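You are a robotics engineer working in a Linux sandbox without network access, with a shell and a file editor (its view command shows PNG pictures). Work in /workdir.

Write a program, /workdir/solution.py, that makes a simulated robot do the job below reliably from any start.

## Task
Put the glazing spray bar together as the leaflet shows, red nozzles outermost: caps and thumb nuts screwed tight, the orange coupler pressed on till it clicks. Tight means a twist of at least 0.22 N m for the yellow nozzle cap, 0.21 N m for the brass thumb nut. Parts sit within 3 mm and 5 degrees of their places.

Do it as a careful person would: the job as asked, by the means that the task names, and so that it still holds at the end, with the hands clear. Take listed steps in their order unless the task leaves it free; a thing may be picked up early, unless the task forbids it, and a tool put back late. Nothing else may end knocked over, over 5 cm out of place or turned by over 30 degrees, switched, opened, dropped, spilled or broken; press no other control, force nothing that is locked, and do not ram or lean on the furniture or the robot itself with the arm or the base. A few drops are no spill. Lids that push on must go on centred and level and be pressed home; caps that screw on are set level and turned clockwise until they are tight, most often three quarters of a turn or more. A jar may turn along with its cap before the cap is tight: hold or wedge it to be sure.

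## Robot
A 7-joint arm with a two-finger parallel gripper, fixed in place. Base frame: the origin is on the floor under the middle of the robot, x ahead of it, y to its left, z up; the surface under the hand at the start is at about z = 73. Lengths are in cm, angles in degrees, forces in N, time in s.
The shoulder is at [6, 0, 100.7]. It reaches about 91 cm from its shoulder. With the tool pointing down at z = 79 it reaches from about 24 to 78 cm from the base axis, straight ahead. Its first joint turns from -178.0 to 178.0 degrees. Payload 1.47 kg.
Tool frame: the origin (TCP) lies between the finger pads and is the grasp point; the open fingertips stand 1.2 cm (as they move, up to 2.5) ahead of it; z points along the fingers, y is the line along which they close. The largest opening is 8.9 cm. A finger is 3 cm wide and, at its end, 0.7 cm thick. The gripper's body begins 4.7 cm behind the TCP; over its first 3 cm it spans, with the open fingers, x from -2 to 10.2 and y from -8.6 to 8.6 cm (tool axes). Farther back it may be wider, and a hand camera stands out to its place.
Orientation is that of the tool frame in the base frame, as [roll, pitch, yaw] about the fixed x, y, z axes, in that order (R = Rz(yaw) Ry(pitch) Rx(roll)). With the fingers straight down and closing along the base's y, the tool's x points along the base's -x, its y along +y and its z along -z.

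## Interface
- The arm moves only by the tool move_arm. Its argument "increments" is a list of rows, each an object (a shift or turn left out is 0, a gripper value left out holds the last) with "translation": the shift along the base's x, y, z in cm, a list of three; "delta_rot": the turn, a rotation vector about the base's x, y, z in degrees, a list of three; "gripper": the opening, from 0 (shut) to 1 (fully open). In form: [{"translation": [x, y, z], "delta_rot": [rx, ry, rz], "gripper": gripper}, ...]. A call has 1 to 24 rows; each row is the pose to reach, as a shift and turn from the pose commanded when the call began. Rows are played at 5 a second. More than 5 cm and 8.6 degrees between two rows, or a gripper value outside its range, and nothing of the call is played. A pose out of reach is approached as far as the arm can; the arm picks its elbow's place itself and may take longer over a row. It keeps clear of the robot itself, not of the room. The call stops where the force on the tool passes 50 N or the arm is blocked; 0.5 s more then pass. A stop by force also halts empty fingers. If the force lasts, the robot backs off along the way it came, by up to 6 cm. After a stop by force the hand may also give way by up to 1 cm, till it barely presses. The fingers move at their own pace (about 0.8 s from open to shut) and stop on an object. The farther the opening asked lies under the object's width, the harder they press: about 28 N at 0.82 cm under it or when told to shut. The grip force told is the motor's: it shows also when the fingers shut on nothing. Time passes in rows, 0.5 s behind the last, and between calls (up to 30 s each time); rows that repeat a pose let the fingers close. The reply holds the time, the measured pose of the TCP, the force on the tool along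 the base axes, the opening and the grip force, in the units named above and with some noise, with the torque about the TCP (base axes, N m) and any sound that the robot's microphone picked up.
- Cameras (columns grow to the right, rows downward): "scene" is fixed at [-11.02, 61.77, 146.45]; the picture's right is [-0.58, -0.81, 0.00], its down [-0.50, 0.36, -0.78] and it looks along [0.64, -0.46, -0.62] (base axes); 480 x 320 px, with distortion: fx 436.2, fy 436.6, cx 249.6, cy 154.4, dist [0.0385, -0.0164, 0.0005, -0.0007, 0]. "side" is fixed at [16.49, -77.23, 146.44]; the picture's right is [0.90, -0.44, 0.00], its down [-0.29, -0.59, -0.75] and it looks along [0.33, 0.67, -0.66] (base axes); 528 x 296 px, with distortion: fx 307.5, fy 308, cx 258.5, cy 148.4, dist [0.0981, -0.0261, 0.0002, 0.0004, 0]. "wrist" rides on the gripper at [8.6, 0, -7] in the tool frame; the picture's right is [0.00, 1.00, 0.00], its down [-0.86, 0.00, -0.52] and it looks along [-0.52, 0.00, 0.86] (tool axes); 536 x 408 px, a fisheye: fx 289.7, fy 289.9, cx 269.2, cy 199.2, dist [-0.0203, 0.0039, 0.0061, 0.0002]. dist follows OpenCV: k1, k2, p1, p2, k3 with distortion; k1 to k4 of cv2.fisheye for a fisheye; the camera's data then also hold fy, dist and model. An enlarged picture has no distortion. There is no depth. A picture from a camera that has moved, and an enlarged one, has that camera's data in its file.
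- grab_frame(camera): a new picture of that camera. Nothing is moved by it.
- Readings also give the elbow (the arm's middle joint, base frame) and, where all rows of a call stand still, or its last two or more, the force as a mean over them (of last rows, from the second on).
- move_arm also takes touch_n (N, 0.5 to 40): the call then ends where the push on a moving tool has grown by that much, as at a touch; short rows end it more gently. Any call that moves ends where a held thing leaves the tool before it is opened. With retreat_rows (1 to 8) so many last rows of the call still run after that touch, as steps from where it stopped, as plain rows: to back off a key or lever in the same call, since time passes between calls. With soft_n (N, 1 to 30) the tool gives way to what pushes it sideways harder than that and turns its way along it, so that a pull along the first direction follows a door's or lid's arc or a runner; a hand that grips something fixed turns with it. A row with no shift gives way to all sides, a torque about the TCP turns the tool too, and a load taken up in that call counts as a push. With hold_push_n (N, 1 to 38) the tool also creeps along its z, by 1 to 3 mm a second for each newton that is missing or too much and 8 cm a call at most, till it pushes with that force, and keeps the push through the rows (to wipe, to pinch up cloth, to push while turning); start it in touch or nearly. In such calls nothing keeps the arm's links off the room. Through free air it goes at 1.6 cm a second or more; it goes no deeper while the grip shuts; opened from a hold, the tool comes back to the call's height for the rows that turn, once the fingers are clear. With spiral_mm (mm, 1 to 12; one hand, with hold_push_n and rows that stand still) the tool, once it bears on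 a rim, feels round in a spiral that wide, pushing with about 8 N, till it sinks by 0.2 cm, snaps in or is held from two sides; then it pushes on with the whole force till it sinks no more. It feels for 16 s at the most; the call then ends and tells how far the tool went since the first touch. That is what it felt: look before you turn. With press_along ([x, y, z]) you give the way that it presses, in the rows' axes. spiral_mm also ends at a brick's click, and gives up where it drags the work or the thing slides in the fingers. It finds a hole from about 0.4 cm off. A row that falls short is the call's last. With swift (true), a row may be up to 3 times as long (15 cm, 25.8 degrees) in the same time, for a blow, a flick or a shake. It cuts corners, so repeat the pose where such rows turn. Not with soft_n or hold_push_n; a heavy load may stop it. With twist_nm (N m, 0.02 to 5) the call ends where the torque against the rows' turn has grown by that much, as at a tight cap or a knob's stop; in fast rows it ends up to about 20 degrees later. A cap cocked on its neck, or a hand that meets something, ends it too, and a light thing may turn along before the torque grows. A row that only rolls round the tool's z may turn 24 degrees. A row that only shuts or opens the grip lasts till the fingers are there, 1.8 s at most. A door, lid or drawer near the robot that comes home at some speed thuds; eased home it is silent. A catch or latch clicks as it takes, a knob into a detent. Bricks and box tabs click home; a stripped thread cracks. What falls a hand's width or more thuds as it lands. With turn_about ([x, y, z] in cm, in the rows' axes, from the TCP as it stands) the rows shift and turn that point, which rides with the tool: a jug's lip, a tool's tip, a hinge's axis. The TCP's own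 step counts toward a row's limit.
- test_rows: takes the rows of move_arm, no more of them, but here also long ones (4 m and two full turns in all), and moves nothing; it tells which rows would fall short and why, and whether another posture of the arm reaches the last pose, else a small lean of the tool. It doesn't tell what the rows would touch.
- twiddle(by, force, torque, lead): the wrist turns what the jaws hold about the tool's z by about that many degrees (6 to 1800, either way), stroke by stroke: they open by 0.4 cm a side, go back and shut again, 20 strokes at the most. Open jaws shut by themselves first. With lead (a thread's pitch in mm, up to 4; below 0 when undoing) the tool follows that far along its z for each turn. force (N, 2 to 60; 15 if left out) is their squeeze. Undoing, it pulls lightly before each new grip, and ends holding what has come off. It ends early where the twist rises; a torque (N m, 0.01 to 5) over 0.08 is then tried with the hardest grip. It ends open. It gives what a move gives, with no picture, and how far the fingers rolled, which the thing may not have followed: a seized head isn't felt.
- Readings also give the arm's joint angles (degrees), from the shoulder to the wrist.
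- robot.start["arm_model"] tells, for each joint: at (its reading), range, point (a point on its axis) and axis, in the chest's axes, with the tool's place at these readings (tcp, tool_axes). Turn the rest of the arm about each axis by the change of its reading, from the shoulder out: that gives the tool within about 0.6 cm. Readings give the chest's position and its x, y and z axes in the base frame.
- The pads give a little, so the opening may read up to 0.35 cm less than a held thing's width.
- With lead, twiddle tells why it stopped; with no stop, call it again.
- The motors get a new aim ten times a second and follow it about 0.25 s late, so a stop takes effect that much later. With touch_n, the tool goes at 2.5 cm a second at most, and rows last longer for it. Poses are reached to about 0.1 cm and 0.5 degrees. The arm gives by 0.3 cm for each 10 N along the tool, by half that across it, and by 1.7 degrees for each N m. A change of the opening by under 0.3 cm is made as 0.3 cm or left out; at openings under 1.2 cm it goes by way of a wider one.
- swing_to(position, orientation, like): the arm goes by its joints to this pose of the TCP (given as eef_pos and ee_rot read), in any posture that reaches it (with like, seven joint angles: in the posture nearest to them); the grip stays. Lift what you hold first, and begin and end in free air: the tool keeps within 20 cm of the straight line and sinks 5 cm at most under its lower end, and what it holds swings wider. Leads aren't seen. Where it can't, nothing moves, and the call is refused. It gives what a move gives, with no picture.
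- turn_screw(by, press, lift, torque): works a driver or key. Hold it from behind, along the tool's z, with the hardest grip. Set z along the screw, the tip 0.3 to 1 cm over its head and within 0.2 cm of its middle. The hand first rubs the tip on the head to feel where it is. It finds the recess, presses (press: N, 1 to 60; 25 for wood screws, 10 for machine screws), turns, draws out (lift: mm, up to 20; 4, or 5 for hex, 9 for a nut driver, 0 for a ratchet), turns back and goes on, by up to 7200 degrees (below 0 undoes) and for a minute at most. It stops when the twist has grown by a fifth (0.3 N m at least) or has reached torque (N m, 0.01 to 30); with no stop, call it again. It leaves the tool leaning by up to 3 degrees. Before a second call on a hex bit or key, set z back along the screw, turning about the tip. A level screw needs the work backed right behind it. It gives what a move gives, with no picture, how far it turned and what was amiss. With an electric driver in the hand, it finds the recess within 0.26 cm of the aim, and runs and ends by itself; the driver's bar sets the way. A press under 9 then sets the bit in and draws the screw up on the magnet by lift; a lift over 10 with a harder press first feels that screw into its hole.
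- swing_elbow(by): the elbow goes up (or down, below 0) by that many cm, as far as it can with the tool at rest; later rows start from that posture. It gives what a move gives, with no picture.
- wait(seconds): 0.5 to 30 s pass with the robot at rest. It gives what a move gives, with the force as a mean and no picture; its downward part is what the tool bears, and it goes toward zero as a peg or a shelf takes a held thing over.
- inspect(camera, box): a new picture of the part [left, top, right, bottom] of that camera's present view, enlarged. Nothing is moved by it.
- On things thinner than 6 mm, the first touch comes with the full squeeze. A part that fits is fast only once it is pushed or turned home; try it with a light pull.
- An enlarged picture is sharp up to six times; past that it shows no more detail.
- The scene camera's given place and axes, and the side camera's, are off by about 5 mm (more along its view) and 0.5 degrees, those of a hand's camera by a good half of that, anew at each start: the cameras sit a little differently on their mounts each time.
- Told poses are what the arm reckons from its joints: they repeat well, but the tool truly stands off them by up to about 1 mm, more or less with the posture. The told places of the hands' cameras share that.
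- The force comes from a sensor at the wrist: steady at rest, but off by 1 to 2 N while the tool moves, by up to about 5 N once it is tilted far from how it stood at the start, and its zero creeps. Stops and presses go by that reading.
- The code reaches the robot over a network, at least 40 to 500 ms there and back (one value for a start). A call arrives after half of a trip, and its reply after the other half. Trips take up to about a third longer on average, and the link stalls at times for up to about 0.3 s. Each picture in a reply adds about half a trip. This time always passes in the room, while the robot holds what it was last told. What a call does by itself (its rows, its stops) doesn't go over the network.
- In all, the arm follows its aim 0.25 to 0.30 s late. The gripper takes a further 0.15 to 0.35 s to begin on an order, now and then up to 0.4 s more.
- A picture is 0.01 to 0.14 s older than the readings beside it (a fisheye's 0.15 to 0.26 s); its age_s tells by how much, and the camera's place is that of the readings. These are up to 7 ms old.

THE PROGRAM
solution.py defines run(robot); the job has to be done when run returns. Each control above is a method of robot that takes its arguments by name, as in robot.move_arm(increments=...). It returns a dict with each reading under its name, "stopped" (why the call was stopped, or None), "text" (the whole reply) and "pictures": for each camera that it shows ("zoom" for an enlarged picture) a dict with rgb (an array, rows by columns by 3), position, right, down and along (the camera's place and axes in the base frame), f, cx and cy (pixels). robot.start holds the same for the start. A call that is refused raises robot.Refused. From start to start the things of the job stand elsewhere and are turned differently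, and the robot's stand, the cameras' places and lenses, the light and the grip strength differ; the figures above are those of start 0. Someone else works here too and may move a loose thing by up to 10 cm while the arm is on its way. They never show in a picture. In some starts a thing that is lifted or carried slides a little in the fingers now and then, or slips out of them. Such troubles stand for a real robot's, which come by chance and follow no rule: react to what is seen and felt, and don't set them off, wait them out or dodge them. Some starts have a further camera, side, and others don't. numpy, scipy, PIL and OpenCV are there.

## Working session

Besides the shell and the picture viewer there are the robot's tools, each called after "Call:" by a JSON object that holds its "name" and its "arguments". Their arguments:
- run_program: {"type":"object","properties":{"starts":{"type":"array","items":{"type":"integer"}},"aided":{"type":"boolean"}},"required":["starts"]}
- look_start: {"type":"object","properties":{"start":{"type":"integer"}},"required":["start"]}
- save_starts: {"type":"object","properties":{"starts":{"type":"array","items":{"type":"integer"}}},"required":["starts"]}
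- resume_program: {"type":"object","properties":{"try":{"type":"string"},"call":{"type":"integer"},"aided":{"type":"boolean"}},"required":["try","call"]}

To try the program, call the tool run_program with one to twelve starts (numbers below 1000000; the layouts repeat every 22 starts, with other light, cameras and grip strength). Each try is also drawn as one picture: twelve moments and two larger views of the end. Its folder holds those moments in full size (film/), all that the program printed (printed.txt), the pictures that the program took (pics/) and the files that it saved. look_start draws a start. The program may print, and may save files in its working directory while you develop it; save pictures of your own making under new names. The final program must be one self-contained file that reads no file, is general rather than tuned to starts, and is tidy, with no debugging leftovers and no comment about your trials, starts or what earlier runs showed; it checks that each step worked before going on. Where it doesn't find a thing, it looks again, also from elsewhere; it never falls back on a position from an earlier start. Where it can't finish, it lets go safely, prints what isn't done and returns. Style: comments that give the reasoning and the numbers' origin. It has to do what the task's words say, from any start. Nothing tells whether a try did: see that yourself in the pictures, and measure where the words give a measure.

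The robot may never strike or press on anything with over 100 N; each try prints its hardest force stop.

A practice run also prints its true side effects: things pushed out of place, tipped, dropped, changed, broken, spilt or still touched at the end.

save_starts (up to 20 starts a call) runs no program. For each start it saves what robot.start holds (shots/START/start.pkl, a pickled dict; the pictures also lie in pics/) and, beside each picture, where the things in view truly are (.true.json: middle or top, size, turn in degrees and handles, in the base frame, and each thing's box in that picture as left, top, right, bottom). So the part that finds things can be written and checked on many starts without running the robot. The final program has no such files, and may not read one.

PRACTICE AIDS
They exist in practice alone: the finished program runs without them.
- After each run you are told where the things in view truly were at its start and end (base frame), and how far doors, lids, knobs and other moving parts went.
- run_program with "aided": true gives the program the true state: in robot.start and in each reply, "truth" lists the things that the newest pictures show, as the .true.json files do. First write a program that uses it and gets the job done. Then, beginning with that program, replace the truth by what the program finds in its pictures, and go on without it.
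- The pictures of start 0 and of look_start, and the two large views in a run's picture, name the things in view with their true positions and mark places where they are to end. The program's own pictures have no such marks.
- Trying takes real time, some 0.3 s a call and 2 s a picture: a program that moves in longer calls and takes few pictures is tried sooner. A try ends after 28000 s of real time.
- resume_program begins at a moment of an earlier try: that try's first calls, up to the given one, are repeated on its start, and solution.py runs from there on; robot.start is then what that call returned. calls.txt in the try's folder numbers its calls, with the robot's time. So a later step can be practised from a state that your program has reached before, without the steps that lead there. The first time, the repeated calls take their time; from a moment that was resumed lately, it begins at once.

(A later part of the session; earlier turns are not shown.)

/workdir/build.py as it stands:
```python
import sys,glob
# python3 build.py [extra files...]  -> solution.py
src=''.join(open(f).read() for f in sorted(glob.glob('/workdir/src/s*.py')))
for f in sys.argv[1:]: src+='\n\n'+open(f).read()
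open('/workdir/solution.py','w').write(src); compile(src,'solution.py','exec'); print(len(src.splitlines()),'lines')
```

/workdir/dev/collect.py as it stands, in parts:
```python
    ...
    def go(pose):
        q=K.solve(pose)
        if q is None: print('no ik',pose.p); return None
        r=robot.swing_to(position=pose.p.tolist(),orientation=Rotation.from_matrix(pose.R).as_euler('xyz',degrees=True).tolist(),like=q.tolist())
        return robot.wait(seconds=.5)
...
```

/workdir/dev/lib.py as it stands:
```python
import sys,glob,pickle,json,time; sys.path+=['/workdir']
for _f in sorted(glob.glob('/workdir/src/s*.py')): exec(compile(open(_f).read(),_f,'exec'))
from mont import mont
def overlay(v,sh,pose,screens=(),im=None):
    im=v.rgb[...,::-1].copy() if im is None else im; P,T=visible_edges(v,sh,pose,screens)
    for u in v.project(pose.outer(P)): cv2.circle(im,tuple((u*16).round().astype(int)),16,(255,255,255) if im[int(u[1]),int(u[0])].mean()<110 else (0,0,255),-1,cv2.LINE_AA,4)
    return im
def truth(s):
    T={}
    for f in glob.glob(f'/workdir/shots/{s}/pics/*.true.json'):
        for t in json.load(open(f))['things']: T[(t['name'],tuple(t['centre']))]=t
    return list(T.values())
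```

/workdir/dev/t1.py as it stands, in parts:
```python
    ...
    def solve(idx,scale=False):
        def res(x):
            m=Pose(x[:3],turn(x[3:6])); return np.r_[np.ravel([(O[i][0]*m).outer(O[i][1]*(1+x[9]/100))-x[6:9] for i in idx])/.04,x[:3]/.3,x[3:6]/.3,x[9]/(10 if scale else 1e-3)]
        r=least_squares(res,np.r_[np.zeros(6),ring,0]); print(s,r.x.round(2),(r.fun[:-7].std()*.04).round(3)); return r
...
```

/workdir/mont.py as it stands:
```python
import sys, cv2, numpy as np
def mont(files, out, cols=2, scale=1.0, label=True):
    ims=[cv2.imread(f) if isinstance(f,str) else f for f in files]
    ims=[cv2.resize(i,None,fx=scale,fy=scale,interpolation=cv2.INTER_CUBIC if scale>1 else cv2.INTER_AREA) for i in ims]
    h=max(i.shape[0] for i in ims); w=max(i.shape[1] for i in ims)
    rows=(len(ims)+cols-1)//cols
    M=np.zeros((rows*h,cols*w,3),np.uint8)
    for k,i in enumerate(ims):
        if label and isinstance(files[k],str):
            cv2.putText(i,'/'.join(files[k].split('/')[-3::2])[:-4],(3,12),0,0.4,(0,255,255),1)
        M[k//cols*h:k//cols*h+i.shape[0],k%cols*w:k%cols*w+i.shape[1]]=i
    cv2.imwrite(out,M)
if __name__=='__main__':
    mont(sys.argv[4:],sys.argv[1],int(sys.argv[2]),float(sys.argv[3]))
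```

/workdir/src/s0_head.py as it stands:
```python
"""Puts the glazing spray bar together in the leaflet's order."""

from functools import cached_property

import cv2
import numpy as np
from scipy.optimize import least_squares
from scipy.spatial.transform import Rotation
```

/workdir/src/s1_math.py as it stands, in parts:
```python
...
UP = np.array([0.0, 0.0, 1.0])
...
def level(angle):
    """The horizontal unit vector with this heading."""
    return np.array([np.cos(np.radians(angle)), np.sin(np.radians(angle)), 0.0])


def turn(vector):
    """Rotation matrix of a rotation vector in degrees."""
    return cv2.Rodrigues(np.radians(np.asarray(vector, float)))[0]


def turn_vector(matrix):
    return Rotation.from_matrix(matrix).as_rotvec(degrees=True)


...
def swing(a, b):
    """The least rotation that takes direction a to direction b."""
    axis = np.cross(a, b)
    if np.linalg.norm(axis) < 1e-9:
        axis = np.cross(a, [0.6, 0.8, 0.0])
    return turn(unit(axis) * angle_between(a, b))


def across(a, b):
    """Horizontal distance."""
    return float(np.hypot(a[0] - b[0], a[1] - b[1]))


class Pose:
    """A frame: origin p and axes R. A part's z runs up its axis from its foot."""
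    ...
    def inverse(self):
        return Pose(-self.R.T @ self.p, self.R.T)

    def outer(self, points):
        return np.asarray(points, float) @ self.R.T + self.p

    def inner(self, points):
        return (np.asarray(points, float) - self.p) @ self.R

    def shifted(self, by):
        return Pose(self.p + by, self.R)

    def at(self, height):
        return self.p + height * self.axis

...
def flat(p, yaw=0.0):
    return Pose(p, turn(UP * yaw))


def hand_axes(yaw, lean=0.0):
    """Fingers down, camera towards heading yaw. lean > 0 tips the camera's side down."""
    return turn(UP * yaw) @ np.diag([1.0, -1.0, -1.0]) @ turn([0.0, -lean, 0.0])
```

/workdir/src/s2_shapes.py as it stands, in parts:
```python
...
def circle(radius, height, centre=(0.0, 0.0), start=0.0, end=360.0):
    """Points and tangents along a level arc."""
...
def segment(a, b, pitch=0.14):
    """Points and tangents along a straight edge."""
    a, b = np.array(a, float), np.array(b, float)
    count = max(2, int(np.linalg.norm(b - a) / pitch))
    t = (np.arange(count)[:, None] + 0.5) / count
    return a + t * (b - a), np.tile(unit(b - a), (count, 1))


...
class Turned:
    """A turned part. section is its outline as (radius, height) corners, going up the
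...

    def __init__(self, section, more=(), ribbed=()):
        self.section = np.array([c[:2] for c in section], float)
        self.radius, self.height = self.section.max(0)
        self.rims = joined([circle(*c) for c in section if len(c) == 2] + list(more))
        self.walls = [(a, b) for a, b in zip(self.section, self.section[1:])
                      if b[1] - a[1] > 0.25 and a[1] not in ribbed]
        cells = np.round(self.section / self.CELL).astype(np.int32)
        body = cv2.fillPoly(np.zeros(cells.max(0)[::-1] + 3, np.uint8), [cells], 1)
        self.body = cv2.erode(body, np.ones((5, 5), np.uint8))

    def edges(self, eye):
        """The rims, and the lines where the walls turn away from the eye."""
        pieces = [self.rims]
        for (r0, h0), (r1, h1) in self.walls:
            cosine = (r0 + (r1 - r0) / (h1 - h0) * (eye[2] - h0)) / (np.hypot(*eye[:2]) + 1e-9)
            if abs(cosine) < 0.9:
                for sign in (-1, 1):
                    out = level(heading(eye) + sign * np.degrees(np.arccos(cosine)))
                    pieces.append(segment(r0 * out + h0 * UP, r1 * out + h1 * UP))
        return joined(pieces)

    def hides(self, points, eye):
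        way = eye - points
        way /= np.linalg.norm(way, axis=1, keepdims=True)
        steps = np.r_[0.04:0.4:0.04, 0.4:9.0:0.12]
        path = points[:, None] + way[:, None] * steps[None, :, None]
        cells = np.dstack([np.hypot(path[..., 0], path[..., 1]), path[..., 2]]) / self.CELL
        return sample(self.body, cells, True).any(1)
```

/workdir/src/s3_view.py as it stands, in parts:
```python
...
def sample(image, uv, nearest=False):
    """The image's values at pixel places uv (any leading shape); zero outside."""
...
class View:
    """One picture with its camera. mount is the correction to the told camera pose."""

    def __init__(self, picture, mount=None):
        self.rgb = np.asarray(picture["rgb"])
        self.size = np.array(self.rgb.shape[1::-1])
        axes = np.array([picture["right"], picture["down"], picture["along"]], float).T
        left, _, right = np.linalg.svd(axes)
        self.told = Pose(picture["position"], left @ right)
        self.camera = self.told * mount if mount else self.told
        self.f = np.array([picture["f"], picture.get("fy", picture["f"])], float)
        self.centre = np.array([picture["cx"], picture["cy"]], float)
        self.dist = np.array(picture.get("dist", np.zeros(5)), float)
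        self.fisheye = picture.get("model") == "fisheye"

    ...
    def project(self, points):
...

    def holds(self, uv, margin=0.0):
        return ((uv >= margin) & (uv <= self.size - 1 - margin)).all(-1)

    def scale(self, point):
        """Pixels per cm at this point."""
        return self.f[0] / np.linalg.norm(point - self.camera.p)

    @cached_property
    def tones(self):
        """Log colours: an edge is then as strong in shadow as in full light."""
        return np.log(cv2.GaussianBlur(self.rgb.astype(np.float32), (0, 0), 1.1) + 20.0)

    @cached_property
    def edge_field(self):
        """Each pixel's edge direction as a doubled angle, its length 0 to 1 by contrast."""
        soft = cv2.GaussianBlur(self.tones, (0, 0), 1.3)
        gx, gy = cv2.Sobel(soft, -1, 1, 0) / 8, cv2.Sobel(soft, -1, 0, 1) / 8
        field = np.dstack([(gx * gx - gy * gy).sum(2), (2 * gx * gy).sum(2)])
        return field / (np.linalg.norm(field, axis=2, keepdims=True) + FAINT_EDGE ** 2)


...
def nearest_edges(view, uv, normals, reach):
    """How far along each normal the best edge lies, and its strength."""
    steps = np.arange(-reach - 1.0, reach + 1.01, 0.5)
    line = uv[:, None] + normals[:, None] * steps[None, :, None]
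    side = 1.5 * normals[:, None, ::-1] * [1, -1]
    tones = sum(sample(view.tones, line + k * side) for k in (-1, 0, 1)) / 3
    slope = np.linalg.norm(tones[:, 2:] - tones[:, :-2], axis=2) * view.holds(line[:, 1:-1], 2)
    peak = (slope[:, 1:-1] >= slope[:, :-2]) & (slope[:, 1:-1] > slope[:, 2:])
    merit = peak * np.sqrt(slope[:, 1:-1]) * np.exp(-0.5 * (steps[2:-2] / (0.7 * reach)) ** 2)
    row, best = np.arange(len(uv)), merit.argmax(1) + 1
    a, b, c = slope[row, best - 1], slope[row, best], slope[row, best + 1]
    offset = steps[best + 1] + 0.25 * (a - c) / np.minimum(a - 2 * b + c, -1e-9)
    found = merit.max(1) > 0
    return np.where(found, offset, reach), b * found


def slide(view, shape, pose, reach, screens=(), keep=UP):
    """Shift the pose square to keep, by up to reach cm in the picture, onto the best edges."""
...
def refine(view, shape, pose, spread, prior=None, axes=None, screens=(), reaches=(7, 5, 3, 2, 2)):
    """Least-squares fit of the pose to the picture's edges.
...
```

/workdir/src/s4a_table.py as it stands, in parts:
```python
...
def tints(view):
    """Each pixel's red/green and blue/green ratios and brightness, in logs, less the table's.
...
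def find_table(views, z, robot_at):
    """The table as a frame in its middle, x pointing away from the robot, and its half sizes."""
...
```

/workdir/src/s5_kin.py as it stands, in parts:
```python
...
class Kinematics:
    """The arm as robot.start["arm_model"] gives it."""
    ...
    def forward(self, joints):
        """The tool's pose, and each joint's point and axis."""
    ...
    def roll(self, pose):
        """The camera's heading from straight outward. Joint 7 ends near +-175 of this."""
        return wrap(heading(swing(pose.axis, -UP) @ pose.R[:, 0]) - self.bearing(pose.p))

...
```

View /workdir/tmp/sv0.png

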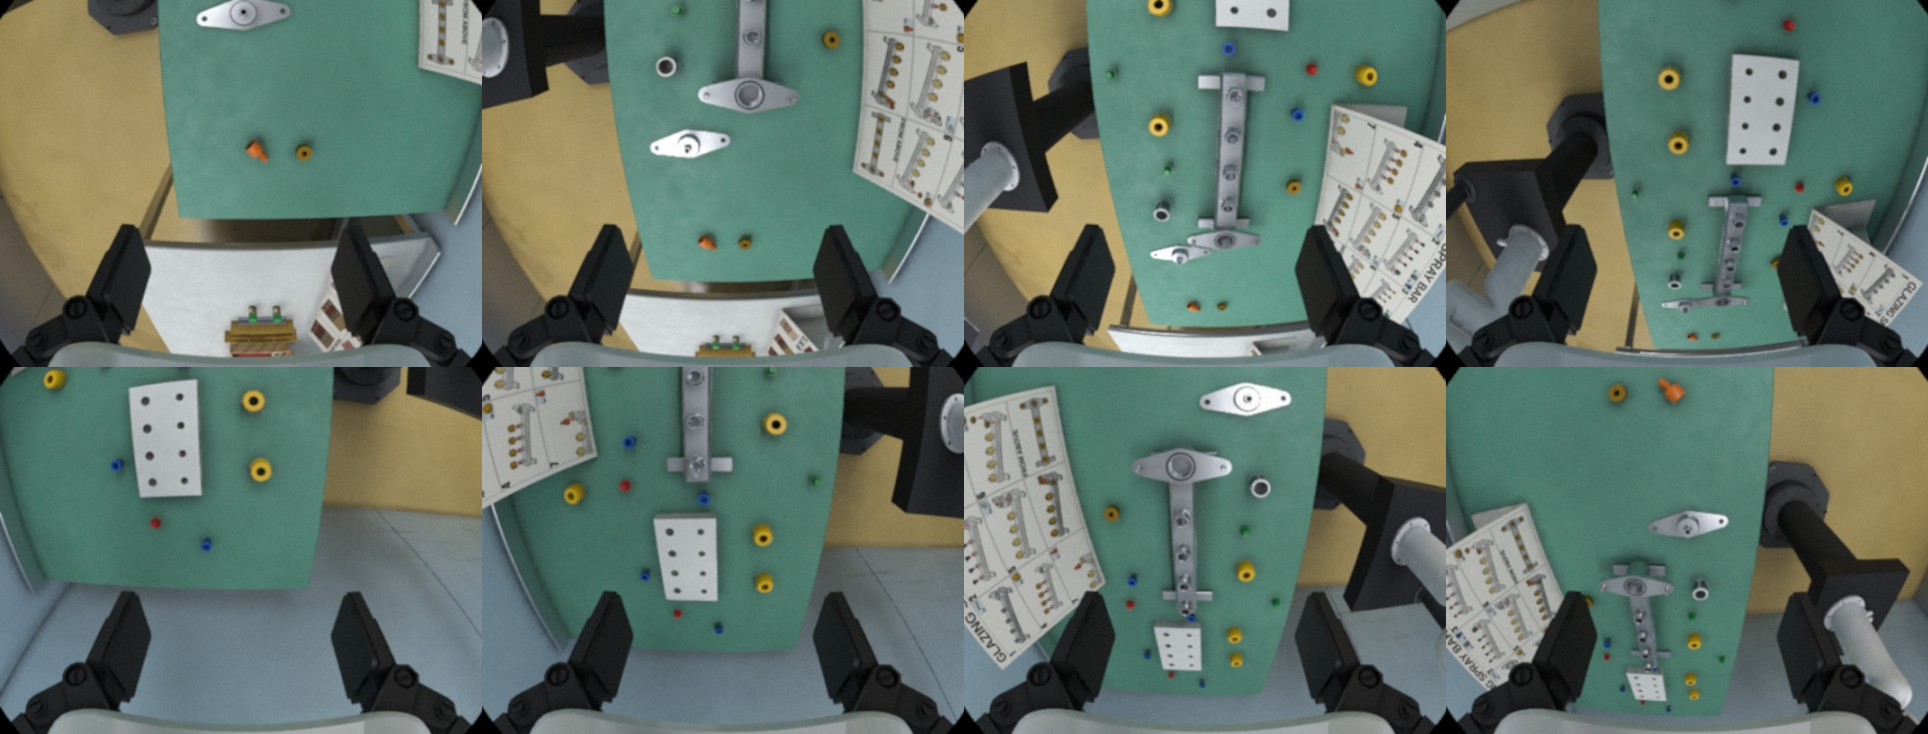

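```bash
cd /workdir && cat > tmp/q.py <<'E'
import sys; sys.path+=['dev']
from lib import *
sz={}
for s in range(12):
    T=truth(s)
    for t in T: sz.setdefault(t['name'],set()).add(tuple(t['size']))
    b=[t for t in T if 'bar' in t['name']][0]
    ring=np.array(b['centre'])+14.1*level(b['yaw']); d=-level(b['yaw']); n=level(b['yaw']+90)
    pts=[ring,ring+6*n,ring-6*n,ring+8.5*d,ring+28*d]
    print(s,b['centre'],b['yaw'],[round(across(p,[6,0])) for p in pts],'raised',[(t['name'],t['foot_top_z']) for t in T if t['foot_top_z'][0]>73.15], 'tilted',[(t['name'],t['tilt']) for t in T if t['tilt']>2])
print(sz)
E
python3 tmp/q.py; cat dev/cal2.py | head -50; tail -30 runs/006_start0/calls.txt | cut -c1-200 | head -12
```

```text
0 [57.9, -0.5, 76.8] -91.0 [54, 59, 48, 52, 54] raised [] tilted []
1 [42.3, -1.7, 76.8] 94.0 [37, 32, 43, 36, 40] raised [] tilted []
2 [39.5, 8.5, 76.8] -90.0 [34, 40, 28, 34, 40] raised [] tilted []
3 [37.7, 38.7, 76.8] -45.0 [51, 57, 45, 50, 53] raised [] tilted []
4 [54.8, 0.5, 76.8] -24.0 [62, 64, 60, 54, 37] raised [] tilted []
5 [49.0, -4.3, 76.8] -90.0 [47, 52, 41, 44, 44] raised [] tilted []
6 [54.6, -2.1, 76.8] -92.0 [51, 57, 45, 49, 50] raised [('red nozzle', [74.8, 76.9])] tilted []
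7 [54.1, 4.5, 76.8] -86.0 [50, 56, 44, 49, 51] raised [] tilted []
8 [50.4, 5.4, 76.8] -6.0 [59, 60, 58, 50, 31] raised [] tilted []
9 [46.2, 26.5, 76.8] -49.0 [52, 57, 46, 49, 48] raised [] tilted []
10 [42.1, -34.0, 76.8] -135.0 [51, 57, 45, 50, 52] raised [] tilted []
11 [42.9, 27.5, 76.8] 74.0 [58, 55, 61, 51, 36] raised [] tilted []
{'steel spray bar': {(33.6, 14.2, 7.7)}, 'blue strainer': {(2.0, 2.0, 2.7)}, 'red nozzle': {(2.0, 2.0, 2.1)}, 'green nozzle': {(2.0, 2.0, 2.4)}, 'white filter': {(3.1, 3.1, 3.4)}, 'filter cover': {(5.4, 14.6, 3.4)}, 'yellow nozzle cap': {(3.6, 3.4, 2.8)}, 'brass thumb nut': {(3.0, 3.0, 1.8)}}
import sys; sys.path+=['dev']
from dims import *
x_='x'
def ringshape(a): return Turned([(2.3,-0.0,x_),(2.3,0.001,x_),(a[0],0.002),(a[1],0.002),(a[2],0.002),(a[2],0,x_)])
RS=ringshape([2.125,1.9,1.62])
def cen(p):
    v=View(p); q=slide(v,RS,Pose([57.7,-14.7,79.1]),1.)[0]; q,s=refine(v,RS,q,[1,1,1,.3,.3,0],reaches=(7,5,3,3,2,2)); return v.told,v.told.inner(q.p),s
O=[cen(p) for p in L5[:10]+L[:9]]; print([round(o[2],2) for o in O])
def solve(idx,scale=False):
    def res(x):
        m=Pose(x[:3],turn(x[3:6])); return np.r_[np.ravel([(O[i][0]*m).outer(O[i][1]*(1+x[9]))-x[6:9] for i in idx])/.04,x[:3]/.3,x[3:6]/.3,x[9]/(1 if scale else 1e-5)]
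    s=least_squares(res,np.r_[np.zeros(6),57.7,-14.7,79.1,0]); x=s.x; print(idx,x.round(3),'sd',np.sqrt(np.diag(np.linalg.inv(s.jac.T@s.jac)))[:9].round(3)); return x,s
x,s=solve(list(range(19)),True); print((s.fun[:57]*.04).reshape(-1,3).round(2).T)
x,s=solve(list(range(19))); np.save('tmp/he0.npy',np.r_[x[:3],np.radians(x[3:6])])
solve(list(range(10))); solve([0,1,2,3]); solve([0,1,2,3,7,8,9]); solve([0,1,2,3,9,15,16])
47 63.6 s inspect
48 65.0 s swing_to
49 66.2 s wait
50 66.5 s inspect
51 68.0 s swing_to
52 69.2 s wait
53 69.4 s inspect
54 71.8 s swing_to
55 73.0 s wait
56 73.2 s inspect
57 75.6 s swing_to
58 76.8 s wait
```

```bash
cd /workdir && python3 - <<'E'
s=open('src/s3_view.py').read()
s=s.replace('''    """One picture with its camera. mount is the correction to the told camera pose."""

    def __init__(self, picture, mount=None):''','''    """One picture with its camera, whose pose is the told one unless a better is given."""

    def __init__(self, picture, camera=None):''')
s=s.replace('''        self.told = Pose(picture["position"], left @ right)
        self.camera = self.told * mount if mount else self.told
''','''        self.camera = camera or Pose(picture["position"], left @ right)
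''')
s=s.replace('''    @cached_property
    def tones(self):
        """Log colours: an edge is then as strong in shadow as in full light."""
        return np.log(cv2.GaussianBlur(self.rgb.astype(np.float32), (0, 0), 1.1) + 20.0)
''','''    @cached_property
    def smooth(self):
        """The colours with the grain blurred; the offset keeps ratios tame in the dark."""
        return cv2.GaussianBlur(self.rgb.astype(np.float32), (0, 0), 1.1) + 20.0
''')
s=s.replace("soft = cv2.GaussianBlur(self.tones, (0, 0), 1.3)","soft = cv2.GaussianBlur(np.log(self.smooth), (0, 0), 1.3)")
s=s.replace('''    tones = sum(sample(view.tones, line + k * side) for k in (-1, 0, 1)) / 3
    slope = np.linalg.norm(tones[:, 2:] - tones[:, :-2], axis=2) * view.holds(line[:, 1:-1], 2)
''','''    tones = sum(sample(view.smooth, line + k * side) for k in (-1, 0, 1))
    tones /= tones.mean(1, keepdims=True) + 1.0
    slope = np.linalg.norm(tones[:, 2:] - tones[:, :-2], axis=2) * view.holds(line[:, 1:-1], 2)
''')
open('src/s3_view.py','w').write(s)
E
cat > src/s2b_parts.py <<'E'


# ---------------------------------------------------------------- the parts

# All sizes are in cm, measured on the parts in enlarged pictures.
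DULL = "no clean edge"
STUD_SPAN = 6.08
PORTS_ALONG = (8.5, 15.0, 21.5, 28.0)
HOUSING_TOP, PORT_TOP, STUD_TOP = 6.1, 6.95, 7.65


def diamond(height):
    """The outline of the cover's plate, with its two holes."""
    hub, tip = 2.7, 1.14
    slant = np.degrees(np.arccos((hub - tip) / STUD_SPAN))
    pieces = []
    for yaw in (90.0, 270.0):
        end = STUD_SPAN * level(yaw)
        pieces += [circle(0.467, height, end), circle(tip, height, end, yaw - slant, yaw + slant),
                   circle(hub, height, start=yaw + slant, end=yaw + 180 - slant)]
        pieces += [segment(hub * out + height * UP, end + tip * out + height * UP)
                   for out in (level(yaw - slant), level(yaw + slant))]
    return pieces


def nozzle(height):
    return Turned([(0.447, 0), (0.447, 0.565, DULL), (1.006, 0.565), (1.006, 0.864), (0.648, 0.864),
                   (0.648, height - 0.16, DULL), (0.495, height), (0.145, height), (0.145, 0, DULL)])


class Kind:
    """A sort of part. The pads meet it at radius girth, with the fingertips at height
    tips over its foot; widest is the middle of its widest band. tint is its colour as
    tints() gives it."""

    def __init__(self, name, shape, girth, tips, widest, tint):
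        self.name, self.shape, self.tint = name, shape, tint
        self.girth, self.tips, self.widest = girth, tips, widest
        self.height, self.radius = shape.height, shape.radius


FILTER = Kind("white filter", Turned(
    [(1.501, 0), (1.501, 2.887, DULL), (1.552, 2.887), (1.552, 3.285), (1.452, 3.385),
     (1.178, 3.385), (1.178, 0.2, DULL), (0, 0.2, DULL), (0, 0, DULL)]), 1.552, 2.2, 3.0, None)
STRAINER = Kind("blue strainer", Turned(
    [(0.65, 0), (0.65, 1.753, DULL), (1.006, 1.753), (1.006, 2.6), (0.953, 2.655), (0.646, 2.655),
     (0.544, 2.555), (0.544, 0.2, DULL), (0, 0.2, DULL), (0, 0, DULL)]), 1.006, 1.9, 2.2, (-0.13, 0.52))
RED = Kind("red nozzle", nozzle(2.05), 0.648, 1.05, 0.71, (1.43, 0.03))
GREEN = Kind("green nozzle", nozzle(2.32), 0.648, 1.05, 0.71, (-0.55, -0.39))
CAP = Kind("yellow cap", Turned(
    [(1.695, 0), (1.695, 2.42, DULL), (1.494, 2.75), (0.736, 2.75), (0.736, 2.353),
     (1.2, 2.353, DULL), (1.2, 0, DULL)]), 1.75, 0.8, 1.4, (0.57, -0.91))
COVER = Kind("cover", Turned(
    [(2.04, 0, DULL), (2.04, 0.5, DULL), (2.04, 1.77, DULL), (1.855, 1.957), (0.69, 1.957, DULL),
     (0.69, 3.15, DULL), (0.55, 3.354), (0.427, 3.354), (0.427, 0, DULL)], diamond(0.5)),
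    2.04, 0.75, 1.3, None)
NUT = Kind("brass nut", Turned(
    [(0.915, 0, DULL), (0.915, 0.57, DULL), (1.489, 0.57), (1.489, 1.7, DULL), (1.413, 1.797),
     (0.488, 1.797), (0.488, 0, DULL)]), 1.489, 0.5, 1.2, (0.54, -0.59))
COUPLER = Kind("orange coupler", Turned(
    [(1.35, 0), (1.35, 2.7), (0.6, 2.7), (0.6, 4.7), (0.4, 4.7), (0.4, 0, DULL)]),
    1.35, 0.8, 1.4, (1.1, -0.55))

# The seats on the bar, each with its origin in its top face.
HOUSING = Turned([(2.137, 0), (1.929, 0), (1.64, 0), (1.64, -0.01, DULL)])
PORT = Turned([(1.15, -1.2, DULL), (1.15, -0.2, DULL), (1.034, 0), (0.84, 0), (0.75, -0.125),
               (0.75, -1.2, DULL)])
STUD = Turned([(0.4, -0.9, DULL), (0.4, -0.12, DULL), (0.295, 0), (0, 0, DULL), (0, -0.9, DULL)])
E
python3 - <<'E'
s=open('/workdir/src/s2_shapes.py').read()
old=s[s.index("        cells = np.round"):s.index("    def edges")]
new='''        self.corner = np.array([0.0, self.section[:, 1].min()])
        cells = np.round((self.section - self.corner) / self.CELL).astype(np.int32)
        body = cv2.fillPoly(np.zeros(cells.max(0)[::-1] + 3, np.uint8), [cells], 1)
        self.body = cv2.erode(body, np.ones((5, 5), np.uint8))

'''
s=s.replace(old,new)
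s=s.replace('''        cells = np.dstack([np.hypot(path[..., 0], path[..., 1]), path[..., 2]]) / self.CELL
        return sample(self.body, cells, True).any(1)''','''        places = np.dstack([np.hypot(path[..., 0], path[..., 1]), path[..., 2]])
        return sample(self.body, (places - self.corner) / self.CELL, True).any(1)''')
s=s.replace("def __init__(self, section, more=(), ribbed=()):","def __init__(self, section, more=()):")
s=s.replace('''        self.walls = [(a, b) for a, b in zip(self.section, self.section[1:])
                      if b[1] - a[1] > 0.25 and a[1] not in ribbed]
''','''        self.walls = [(a, b) for a, b in zip(self.section, self.section[1:]) if b[1] - a[1] > 0.25]
''')
open('/workdir/src/s2_shapes.py','w').write(s)
E
cat > src/s6_room.py <<'E'


# ---------------------------------------------------------------- keeping clear

def fingertip(opening):
    """How far the fingertips stand ahead of the TCP; measured by touching a table."""
    return float(np.interp(opening, [0, 1.2, 2, 3.5, 5, 7, 8.9],
                           [2.40, 2.48, 2.49, 2.44, 2.24, 1.82, 1.18]))


def lattice(x, y, z, pitch):
    spans = [np.linspace(a, b, int(np.ceil((b - a) / pitch - 0.01)) + 1) for a, b in (x, y, z)]
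    return np.stack(np.meshgrid(*spans), -1).reshape(-1, 3)


# The hand as points in the tool frame, from the robot's description and from pictures of it.
# A finger's points count from the middle of its tip's inner edge.
FINGER = np.vstack([lattice((-1.5, 1.5), (0, 0.7), (-1.3, 0), 0.75),
                    lattice((-1.5, 1.5), (0, 1.35), (-4.5, -1.4), 0.8),
                    lattice((-0.9, 0.9), (0.5, 3.2), (-6.2, -4.6), 1.8),
                    lattice((-0.9, 0.9), (1.0, 5.1), (-10, -6.3), 2.0)])
PALM = np.vstack([lattice((-2.8, 2.8), (-5, 5), (-8.7, -4.7), 2.0),
                  lattice((-5.5, 3.7), (-5, 5), (-16, -8.7), 2.5),
                  lattice((7.3, 10.6), (-1.5, 1.5), (-10.5, -4.7), 1.7),
                  lattice((4.5, 9), (-1.3, 1.3), (-13.5, -10.5), 3.0)])
ARM_RADIUS = 6.0


def hand_points(opening):
    finger = FINGER + [0.0, opening / 2, fingertip(opening)]
    return np.vstack([finger, finger * [1, -1, 1], PALM])


def slab(frame, middle, half, rounding=0.0):
    """A solid as one row: a box in this frame, grown sideways by the radius rounding."""
    return np.r_[frame.outer(middle), frame.R.ravel(), half, rounding]


def post(frame, x, y, radius, top, foot=0.0):
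    return slab(frame, [x, y, (foot + top) / 2], [0, 0, (top - foot) / 2], radius)


def distances(points, solids):
    """Each point's distance from the nearest solid; below zero inside one."""
    if not len(solids):
        return np.full(len(points), 99.0)
    S = np.array(solids)
    q = np.abs((points[None] - S[:, None, :3]) @ S[:, 3:12].reshape(-1, 3, 3)) - S[:, None, 12:15]

    def corner(a, b):
        return np.hypot(np.maximum(a, 0), np.maximum(b, 0)) + np.minimum(np.maximum(a, b), 0)

    return corner(corner(q[..., 0], q[..., 1]) - S[:, 15:], q[..., 2]).min(0)


class Part:
    """A part, where it is believed to be."""

    def __init__(self, kind, pose):
        self.kind, self.pose = kind, pose

    @property
    def middle(self):
        return self.pose.at(self.kind.height / 2)

    def solids(self):
        body = [post(self.pose, 0, 0, self.kind.radius, self.kind.height)]
        if self.kind is COVER:
            body += [slab(self.pose, [0, 0, 0.25], [0, STUD_SPAN, 0.25], 1.2),
                     slab(self.pose, [0, 0, 0.25], [0, 1.7, 0.25], 2.3)]
        return body


class Room:
    """What stands where. The frames of table, leaflet, block and bar lie in the table's top."""

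    LEAFLET_HALF, LEAFLET_DEPTH, LEAFLET_TOP = 21.0, 14.6, 26.2
    BLOCK_HALF, BLOCK_TOP = (9.7, 5.7), 1.8

    def __init__(self, shoulder):
        self.shoulder = shoulder
        self.table = self.table_half = self.leaflet = self.block = self.bar = None
        self.loose, self.fitted = [], []

    @property
    def z(self):
        return self.table.p[2]

    def on_table(self, points, margin=0.0):
        return (np.abs(self.table.inner(points)[..., :2]) < self.table_half - margin).all(-1)

    def tall_solids(self):
        """The walls that may stand behind and beside the table, and the leaflet on its stand."""
        x, y = self.table_half
        solids = [slab(self.table, [x + 1, 0, 0], [5, 200, 200]),
                  slab(self.table, [0, y + 13, 0], [200, 5, 200]),
                  slab(self.table, [0, -y - 13, 0], [200, 5, 200])]
        if self.leaflet:
            slope = np.degrees(np.arctan2(self.LEAFLET_DEPTH, self.LEAFLET_TOP))
            sheet = self.leaflet * Pose(np.zeros(3), turn([0, slope, 0]))
            length = np.hypot(self.LEAFLET_DEPTH, self.LEAFLET_TOP)
            solids.append(slab(sheet, [9.5, 0, length / 2], [10, self.LEAFLET_HALF + 0.7, length / 2 + 1]))
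        return solids

    def low_solids(self):
        solids = []
        if self.block:
            solids.append(slab(self.block, [0, 0, self.BLOCK_TOP / 2], [*self.BLOCK_HALF, self.BLOCK_TOP / 2]))
        if self.bar:
            bar = self.bar
            solids += [slab(bar, [14.3, 0, 2.15], [16.8, 1.8, 2.15]),
                       slab(bar, [29.2, 0, 0.4], [1.2, 5.4, 0.4]),
                       slab(bar, [-0.5, 0, 0.4], [1.2, 5.4, 0.4]),
                       post(bar, 0, 0, 2.7, HOUSING_TOP),
                       slab(bar, [0, 0, 5.7], [0, STUD_SPAN, 0.4], 1.2),
                       slab(bar, [0, 0, 5.7], [0, 1.7, 0.4], 2.3)]
            solids += [post(bar, x, 0, 1.17, PORT_TOP) for x in PORTS_ALONG]
            solids += [post(bar, 0, y, 0.4, STUD_TOP, 5.3) for y in (-STUD_SPAN, STUD_SPAN)]
        return solids

    def solids(self, but=()):
        """Everything but the table's top and the given parts. The robot's own column is one."""
        solids = self.tall_solids() + self.low_solids()
        solids.append(post(Pose(self.shoulder), 0, 0, 8.0, 8.0, -40.0))
        return solids + [s for part in self.loose + self.fitted if part not in but for s in part.solids()]
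E
cat > src/s7_arm.py <<'E'


# ---------------------------------------------------------------- driving the arm

class Setback(Exception):
    """A step didn't go as it should. The caller looks again and has another go."""


FULL_OPENING = 8.9


class Arm:
    """The robot's calls, with the newest readings kept at hand."""

    def __init__(self, robot, room, kinematics):
        self.robot, self.room, self.kinematics = robot, room, kinematics
        self.read(robot.start)
        self.lens = robot.start["pictures"]["wrist"]
        self.mount = self.pose.inverse() * View(self.lens).camera
        self.held = self.hold = None
        self.still = True

    def read(self, reply):
        self.pose = Pose(reply["eef_pos"], Rotation.from_euler("xyz", reply["ee_rot"], degrees=True).as_matrix())
        self.joints = np.array(reply["joint angles"], float)
        self.opening = reply["grip_width"]
        self.force = np.array(reply["force"], float)
        self.torque = np.array(reply["wrist_torque"], float)
        self.stopped, self.text = reply.get("stopped"), reply.get("text", "")
        self.still = False

    def rest(self):
        """The arm creeps on for a moment after a move, and pictures lag the readings."""
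        if not self.still:
            self.read(self.robot.wait(seconds=0.5))
            self.still = True

    def frame(self):
        self.rest()
        picture = self.robot.grab_frame(camera="wrist")["pictures"]["wrist"]
        return View(picture, self.pose * self.mount)

    def zoom(self, point, radius):
        """An enlarged picture that takes in this radius round the point."""
        self.rest()
        wide = View(self.lens, self.pose * self.mount)
        half = int(np.clip(radius * wide.scale(point), 42, 200))
        middle = np.clip(wide.project(point).round(), half, wide.size - half).astype(int)
        box = np.r_[middle - half, middle + half].tolist()
        return View(self.robot.inspect(camera="wrist", box=box)["pictures"]["zoom"], wide.camera)

    def rows(self, rows, **guards):
        self.read(self.robot.move_arm(increments=rows, **guards))

    def line(self, goal, step=2.0, **guards):
        """Straight to the goal; tells whether it got there without a stop."""
        shift, spin = goal.p - self.pose.p, turn_vector(goal.R @ self.pose.R.T)
        count = int(min(24, max(np.linalg.norm(shift) / step, np.linalg.norm(spin) / 6) + 1))
        self.rows([{"translation": (shift * share).tolist(), "delta_rot": (spin * share).tolist()}
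                   for share in np.arange(1, count + 1) / count], **guards)
        return not self.stopped

    def grip(self, opening):
        self.rows([{"gripper": float(np.clip(opening / FULL_OPENING, 0, 1))}] * 2)

    def outline(self, opening):
        """Points of the hand and of what it holds, in the tool frame."""
        points = hand_points(opening)
        if self.held:
            kind = self.held.kind
            length = STUD_SPAN + 1.2 if kind is COVER else kind.radius
            box = lattice((-kind.radius, kind.radius), (-length, length), (0, kind.height), 1.3)
            points = np.vstack([points, self.hold.outer(box)])
        return points

    def gap(self, joints, outline, solids):
        """How far the arm in this posture keeps from the solids and from the table."""
        tool, joint_at, _ = self.kinematics.forward(joints)
        hand = tool.outer(outline)
        links = np.vstack([np.linspace(tool.at(-19), joint_at[5], 3), np.linspace(joint_at[5], joint_at[3], 6)])
        return min(distances(hand, solids).min(), hand[:, 2].min() - self.room.z,
                   distances(links, self.room.tall_solids()).min() - ARM_RADIUS,
                   links[:, 2].min() - self.room.z - ARM_RADIUS)

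    def stations(self, pose):
        """Waypoints that lead from this pose up over the bar, and in from the leaflet."""
        bearing, reach = self.kinematics.bearing(pose.p), across(pose.p, self.kinematics.shoulder)
        straight = hand_axes(bearing + self.kinematics.roll(pose))
        for height, draw_in, axes in ((18, 0, pose.R), (22, 0, pose.R), (19, 9, pose.R),
                                      (22, 18, straight), (36, 14, straight)):
            place = self.kinematics.shoulder + level(bearing) * max(reach - draw_in, min(reach, 34))
            place[2] = self.room.z + height
            # A part that slips on the way has to land on the table.
            if not self.held or not draw_in or self.room.on_table(place, 4):
                yield Pose(place, axes)

    def route(self, goal, joints):
        """The shortest chain of waypoints whose joint moves keep clear."""
        solids, outline = self.room.solids(), self.outline(self.opening)
        nodes = [(self.pose, self.joints), (goal, joints)]
        for pose in (*self.stations(self.pose), *self.stations(goal)):
            posture = self.kinematics.solve(pose, 3)
            if posture is not None:
                nodes.append((pose, posture))
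        postures = np.array([node[1] for node in nodes])
        gaps = [self.gap(posture, outline, solids) for posture in postures[:2]] + [9] * len(nodes)
        # cm that the hand's far points go for a degree of each joint
        travel = (np.abs(postures[:, None] - postures) * [1.0, 1.0, 0.6, 0.8, 0.4, 0.5, 0.2]).max(2)
        cost, checked = travel + 8.0, set()
        while True:
            before = shortest_path(cost, return_predecessors=True, indices=0)[1]
            if before[1] < 0:
                return None
            chain = [1]
            while chain[0]:
                chain.insert(0, before[chain[0]])
            for a, b in zip(chain, chain[1:]):
                if (a, b) not in checked:
                    checked.add((a, b))
                    need = min(1.8, gaps[a] - 0.3, gaps[b] - 0.3)
                    way = np.linspace(postures[a], postures[b], int(travel[a, b] / 2) + 3)[1:]
                    if any(self.gap(posture, outline, solids) < need for posture in way):
                        cost[a, b] = 0
                        break
            else:
                return [nodes[i] for i in chain[1:]]

    def travel(self, goal):
        """To the goal through free air."""
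        joints = self.kinematics.solve(goal, 3)
        route = joints is not None and self.route(goal, joints)
        if not route:
            raise Setback("no free way for the arm")
        for pose, posture in route:
            angles = Rotation.from_matrix(pose.R).as_euler("xyz", degrees=True)
            try:
                self.read(self.robot.swing_to(position=pose.p.tolist(), orientation=angles.tolist(),
                                              like=posture.tolist()))
            except self.robot.Refused:
                raise Setback("the arm refused a move") from None
            if np.linalg.norm(self.pose.p - pose.p) > 1.0:
                raise Setback("the arm was stopped on its way")
E
sed -i 's/^from scipy.spatial.transform import Rotation/from scipy.sparse.csgraph import shortest_path\n&/' src/s0_head.py
cat > dev/spy.py <<'E'
import pickle,time
LOG=open('log.txt','w'); PICS=[]; TAG=['']
def say(*a):
    print(*[np.round(x,2).tolist() if isinstance(x,np.ndarray) else round(float(x),3) if isinstance(x,(float,np.floating)) else (f'[{x.p[0]:.2f} {x.p[1]:.2f} {x.p[2]:.2f} t{x.tilt:.1f} y{x.yaw:.0f}]' if isinstance(x,Pose) else x) for x in a],file=LOG,flush=True)
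class Spy:
    def __init__(s,robot): s.r=robot; s.start=robot.start; s.Refused=robot.Refused; s.n=0; s.last=robot.start
    def __getattr__(s,name):
        def f(**k):
            try: r=getattr(s.r,name)(**k)
            except s.Refused as e: say('   REFUSED',name,str(e)[:200]); raise
            s.n+=1
            if name in('inspect','grab_frame'):
                for p in r['pictures'].values(): PICS.append(dict(p,tag=TAG[0],call=s.n,r={k:v for k,v in s.last.items() if k in('eef_pos','ee_rot','grip_width','joint angles')}))
                say(f'   #{s.n} pic {len(PICS)-1}'); return r
            s.last=r
            if name!='wait': say(f'   #{s.n} {name}',{a:b for a,b in k.items() if a not in('increments','position','orientation','like')} or '',r['eef_pos'],'w',r['grip_width'],'gf',r['grip_force'],'F',r['force'],'Tz',r['wrist_torque'][2],*(['STOP',r['stopped']] if r['stopped'] else []),*[l for l in r['text'].split('\n') if any(w in l for w in('sound','heard','click','thud','crack'))])
            return r
        return f
def dump(**k):
    for p in PICS:
        if 'rgb' in p: p['png']=cv2.imencode('.png',p.pop('rgb'))[1]
    pickle.dump(dict(k,pics=PICS),open('log.pkl','wb'))
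E
cat >> dev/lib.py <<'E'
def load(run):
    D=pickle.load(open(glob.glob(f'/workdir/runs/{run}*/log.pkl')[0] if '_' not in str(run) else f'/workdir/runs/{run}/log.pkl','rb'))
    for p in D['pics']: p['rgb']=cv2.imdecode(p.pop('png'),1)
    return D
def rpose(r): return Pose(r['eef_pos'],Rotation.from_euler('xyz',r['ee_rot'],degrees=True).as_matrix())
def viewof(D,i): p=D['pics'][i]; return View(p,rpose(p['r'])*Pose(*D['mount']))
def bgr(p): return (p['rgb'] if isinstance(p,dict) else p.rgb)[...,::-1].copy()
E
python3 -c "
import pickle; s=pickle.load(open('shots/0/start.pkl','rb')); print(s.keys())
L=pickle.load(open('runs/006_start0/log.pkl','rb')); print(L[0]['r']['text']); print({k:v for k,v in L[0].items() if k not in ('rgb','r')})"
```

```text
dict_keys(['stopped', 'text', 'clock', 'eef_pos', 'ee_rot', 'force', 'wrist_torque', 'grip_width', 'grip_force', 'joint angles', 'elbow', 'chest position', 'chest axes', 'pictures', 'arm_model'])
clock: 4.7
eef_pos: [47.61, -37.46, 109.04]
ee_rot: [180.0, 0.2, 90.1]
force: [0.3, 0.0, -0.1]
mean force: [0.19, 0.0, 0.01]
wrist_torque: [0.0, 0.03, -0.01]
grip_width: 8.88
grip_force: 0.1
joint angles: [-41.3, 17.6, -0.8, 74.2, 0.1, 88.1, -132.2]
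elbow: [16.4, -9.2, 126.99]
chest position: [0.01, 0.01, 100.71]
chest axes: [[1.0, 0.0, 0.0], [0.0, 1.0, 0.0], [0.0, 0.0, 1.0]]
{'position': array([ 47.66, -28.77, 115.9 ]), 'right': array([ 1.    ,  0.002 , -0.0021]), 'down': array([ 0.0029, -0.8534,  0.5213]), 'along': array([-7.000e-04, -5.213e-01, -8.534e-01]), 'f': 289.7, 'cx': 269.2, 'cy': 199.2, 'fy': 289.9, 'dist': array([-0.0203,  0.0039,  0.0061,  0.0002]), 'model': 'fisheye', 'age_s': 0.236, 'tag': 'survey'}
```

```bash
cd /workdir && cat >> src/s3_view.py <<'E'


def fit(view, shape, guess, reach, rise=0.15, tilt=0.5, screens=()):
    """Find the shape within reach cm of the guess, its height and tilt about as guessed."""
    pose, _ = slide(view, shape, guess, reach, screens)
    return refine(view, shape, pose, [2, 2, rise, tilt, tilt, 0], screens=screens)
E
cat > dev/mech1.py <<'E'
def setup(robot):
    robot=Spy(robot); K=Kinematics(robot.start); room=Room(K.shoulder); arm=Arm(robot,room,K)
    room.table,room.table_half=find_table([View(p) for p in robot.start['pictures'].values()],73.,K.shoulder)
    return robot,K,room,arm
def free(arm,pose,opening,need=1.0):
    q=arm.kinematics.solve(pose)
    return q is not None and arm.gap(q,arm.outline(opening),arm.room.solids())>need
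def calibrate(arm):
    room=arm.room; ring=Pose(room.bar.outer([0,0,HOUSING_TOP])); b=arm.kinematics.bearing(ring.p); S=[]
    side=np.sign(arm.kinematics.roll(arm.pose))
    for roll,lean,place in((150,0,(3,0,20)),(150,0,(0,0,7)),(150,0,(7,0,7)),(150,0,(2,7,7)),(150,0,(2,-7,7)),(90,-25,(0,0,7)),(90,20,(0,0,8)),(60,0,(0,0,7)),(-60,0,(0,0,7)),(-150,0,(0,0,7))):
        R=hand_axes(b+roll*side,lean); pose=Pose(ring.p-R@place,R)
        if not free(arm,pose,arm.opening): say('skip',roll,lean,place); continue
        arm.travel(pose); TAG[0]='ring'; v=arm.zoom(ring.p,3.2 if S else 4.5); f,s=fit(v,HOUSING,ring,1. if S else 2.,rise=1)
        say('ring',f,s)
        if s>.6: S.append((arm.pose,v.camera.inner(f.p))); ring=Pose(f.p)
    def res(x):
        m=arm.mount*Pose(x[:3],turn(x[3:6])); return np.r_[np.ravel([(t*m).outer(c)-x[6:] for t,c in S])/.04,x[:6]/.3,(x[8]-room.z-HOUSING_TOP)/.1]
    s=least_squares(res,np.r_[np.zeros(6),ring.p]); say('cal',s.x,'res',s.fun[:-7].std()*.04)
    arm.mount=arm.mount*Pose(s.x[:3],turn(s.x[3:6])); room.bar=Pose([*s.x[6:8],room.z],room.bar.R)
def best_yaw(arm,p,opening,but=(),lean=0):
    c=[]; b=arm.kinematics.bearing(p); solids=arm.room.solids(but); r0=arm.kinematics.roll(arm.pose)
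    for roll in range(-150,151,15):
        pose=Pose(p,hand_axes(b+roll,lean))
        if arm.kinematics.solve(pose) is None: continue
        g=min(distances(pose.shifted(UP*h).outer(hand_points(opening)),solids).min() for h in(0,2.5,5))
        c.append((min(g,1.5)-abs(roll-r0)*.002,pose))
    return max(c,key=lambda x:x[0])
def take(arm,part):
    k=part.kind; w=2*k.girth+1.1; up=(k.tips+fingertip(2*k.girth))*UP
    g,pose=best_yaw(arm,part.pose.p+up,w,[part]); arm.travel(pose.shifted(UP*(k.height-k.tips+3))); arm.grip(w)
    TAG[0]=k.name; v=arm.zoom(part.middle,k.radius+1.6+5*(k is COVER)); f,s=fit(v,k.shape,part.pose,1.2); say('take',k.name,'gap',g,part.pose,f,s)
    if k is COVER: f,s=refine(v,k.shape,f,[2,2,.15,.5,.5,5]); say(f,s)
    part.pose=f
    arm.line(Pose(f.p+up+UP*(k.height-k.tips+.5),pose.R)); arm.line(Pose(f.p+up,pose.R),touch_n=4); arm.grip(0)
    arm.hold=arm.pose.inverse()*f; say('hold',arm.hold.p); arm.hold.p[1]=0; arm.held=part; arm.room.loose.remove(part)
    arm.line(arm.pose.shifted(UP*4))
def over(arm,shape,seat,yaw=None):
    k=arm.held.kind
    g,pose=best_yaw(arm,seat.p+UP*(arm.hold.p[2]+1),2*k.girth+1)
    if yaw is not None: pose=Pose(pose.p,hand_axes(yaw))
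    arm.travel(pose.shifted(UP*2.5-pose.R[:,0]*k.radius*.7))
    TAG[0]='held '+k.name; g=arm.pose*arm.hold; v=arm.zoom(g.at(k.height/2),k.radius+.8+5*(k is COVER)); g=arm.pose*arm.hold
    f,s=refine(v,k.shape,slide(v,k.shape,g,.4)[0],[.3,.05,.2,1,3,3*(k is COVER)],prior=g,axes=arm.pose.R); h=arm.pose.inverse()*f; say('held',arm.hold.p,h.p,turn_vector(h.R@arm.hold.R.T),s); arm.hold=h
    TAG[0]='seat '+k.name; v=arm.zoom(seat.p,shape.radius+1); t,s=fit(v,shape,seat,.8,screens=[(k.shape,f)]); say('seat',seat,t,s)
    return t
def down(arm,mouth,depth,touch=3):
    R=swing((arm.pose*arm.hold).axis,UP)@arm.pose.R; goal=Pose(mouth-R@arm.hold.p,R)
    arm.line(goal.shifted(UP*.5)); arm.rest(); say('miss',(arm.pose*arm.hold).p-mouth)
    arm.line(goal.shifted(UP*.4)); arm.rest(); say('miss',(arm.pose*arm.hold).p-mouth)
    arm.line(goal.shifted(-UP*depth),step=.25,touch_n=touch); arm.rest(); say('sunk',(arm.pose*arm.hold).p-mouth,arm.force)
def release(arm):
    part=arm.held; part.pose=arm.pose*arm.hold; arm.grip(2*part.kind.girth+1.); arm.held=None; arm.room.fitted.append(part)
    arm.line(arm.pose.shifted(UP*4.5)); TAG[0]='fitted '+part.kind.name; v=arm.zoom(part.middle,part.kind.radius+1+5*(part.kind is COVER)); f,s=fit(v,part.kind.shape,part.pose,.5,rise=.3); say('after',part.pose,f,s)
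def world0(robot,room):
    kinds={'blue strainer':STRAINER,'red nozzle':RED,'green nozzle':GREEN,'white filter':FILTER,'filter cover':COVER,'yellow nozzle cap':CAP,'brass thumb nut':NUT}
    for t in robot.start['truth']:
        if 'bar' in t['name']: room.bar=flat([*(np.array(t['centre'])+14.1*level(t['yaw']))[:2],73],t['yaw']+180)
        else: room.loose.append(Part(kinds[t['name']],flat([*t['centre'][:2],t['foot_top_z'][0]],t['yaw'])))
    room.leaflet=flat([78.65,-9.55,73],5.07)
def nearest(room,kind): return min([p for p in room.loose if p.kind is kind],key=lambda p:across(p.pose.p,[45,0]))
E
cat > dev/t1.py <<'E'
def run(robot):
    robot,K,room,arm=setup(robot); world0(robot,room)
    try:
        calibrate(arm)
        c=np.array([50.3,-48.7,74.3]); b=K.bearing(c)
        for roll,lean,place in((-150,0,(1,0,7)),(-90,0,(6,0,6)),(-60,0,(0,0,7)),(0,-20,(2,0,7)),(60,0,(0,0,7)),(150,0,(1,0,7)),(150,25,(0,0,8))):
            R=hand_axes(b+roll,lean); pose=Pose(c-R@place,R)
            if free(arm,pose,8.9): arm.travel(pose); TAG[0]='coupler'; arm.zoom(c,3.5)
        take(arm,nearest(room,FILTER)); t=over(arm,HOUSING,Pose(room.bar.outer([0,0,HOUSING_TOP]))); down(arm,t.p,2.1); release(arm)
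        take(arm,nearest(room,STRAINER)); port=over(arm,PORT,Pose(room.bar.outer([15,0,PORT_TOP]))); down(arm,port.p,2.0); release(arm)
        take(arm,nearest(room,GREEN)); t=over(arm,STRAINER.shape,room.fitted[-1].pose); down(arm,t.at(STRAINER.height),.9); release(arm)
        take(arm,nearest(room,CAP)); t=over(arm,GREEN.shape,room.fitted[-1].pose); down(arm,np.r_[port.p[:2],t.at(GREEN.height)[2]],3.5)
    finally: dump(mount=(arm.mount.p,arm.mount.R))
E
python3 build.py dev/spy.py dev/mech1.py dev/t1.py
```

```text
869 lines
```

Call:
{"name": "run_program", "arguments": {"starts": [0], "aided": true}}

```text
start 0: the program ran to its end; ended at 177 s after 143 calls; force stops 0; side effects: spray cap is still touched; picture: runs/007_start0/film.png
truly, at the start (base frame, cm): steel spray bar middle [57.9, -0.5, 76.8], turned -91.0 degrees; blue strainer middle [70.3, 36.4, 74.3], turned 7.0 degrees; red nozzle middle [71.6, 17.5, 74.0], turned -19.0 degrees; blue strainer middle [57.4, 19.9, 74.3], turned -125.0 degrees; green nozzle middle [38.3, 16.5, 74.2], turned 154.0 degrees; blue strainer middle [55.3, 52.4, 74.3], turned 43.0 degrees; green nozzle middle [46.9, -1.6, 74.2], turned 128.0 degrees; blue strainer middle [69.4, 9.6, 74.3], turned -125.0 degrees; red nozzle middle [64.9, 48.3, 74.0], turned -91.0 degrees; white filter middle [45.3, -10.6, 74.7], turned 99.0 degrees; filter cover middle [47.8, -24.8, 74.7], turned -84.0 degrees; yellow nozzle cap middle [45.8, 38.4, 74.4], turned -18.0 degrees; yellow nozzle cap middle [46.2, 7.3, 74.4], turned 161.0 degrees; yellow nozzle cap middle [47.1, 27.2, 74.4], turned 74.0 degrees; yellow nozzle cap middle [82.4, 18.1, 74.4], turned 37.0 degrees; brass thumb nut middle [58.8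, -48.5, 73.9], turned -142.0 degrees
truly, at the end (base frame, cm): steel spray bar middle [57.9, -0.5, 76.8], turned -91.0 degrees; blue strainer middle [70.3, 36.4, 74.3], turned 7.0 degrees; red nozzle middle [71.6, 17.5, 74.0], turned -19.0 degrees; blue strainer middle [50.7, 19.0, 73.9], turned -97.0 degrees; green nozzle middle [38.3, 16.5, 74.2], turned 154.0 degrees; blue strainer middle [55.3, 52.4, 74.3], turned 43.0 degrees; green nozzle middle [57.8, 0.1, 80.6], turned 147.0 degrees; blue strainer middle [69.4, 9.6, 74.3], turned -125.0 degrees; red nozzle middle [64.9, 48.3, 74.0], turned -91.0 degrees; white filter middle [57.7, -14.7, 79.4], turned 98.0 degrees; filter cover middle [47.8, -24.8, 74.7], turned -84.0 degrees; yellow nozzle cap middle [45.8, 38.4, 74.4], turned -18.0 degrees; yellow nozzle cap middle [57.9, 0.3, 82.6], turned 148.0 degrees; yellow nozzle cap middle [47.1, 27.2, 74.4], turned 74.0 degrees; yellow nozzle cap middle [82.4, 18.1, 74.4], turned 37.0 degrees; brass thumb nut middle [58.8, -48.5, 73.9], turned -142.0 degrees
```

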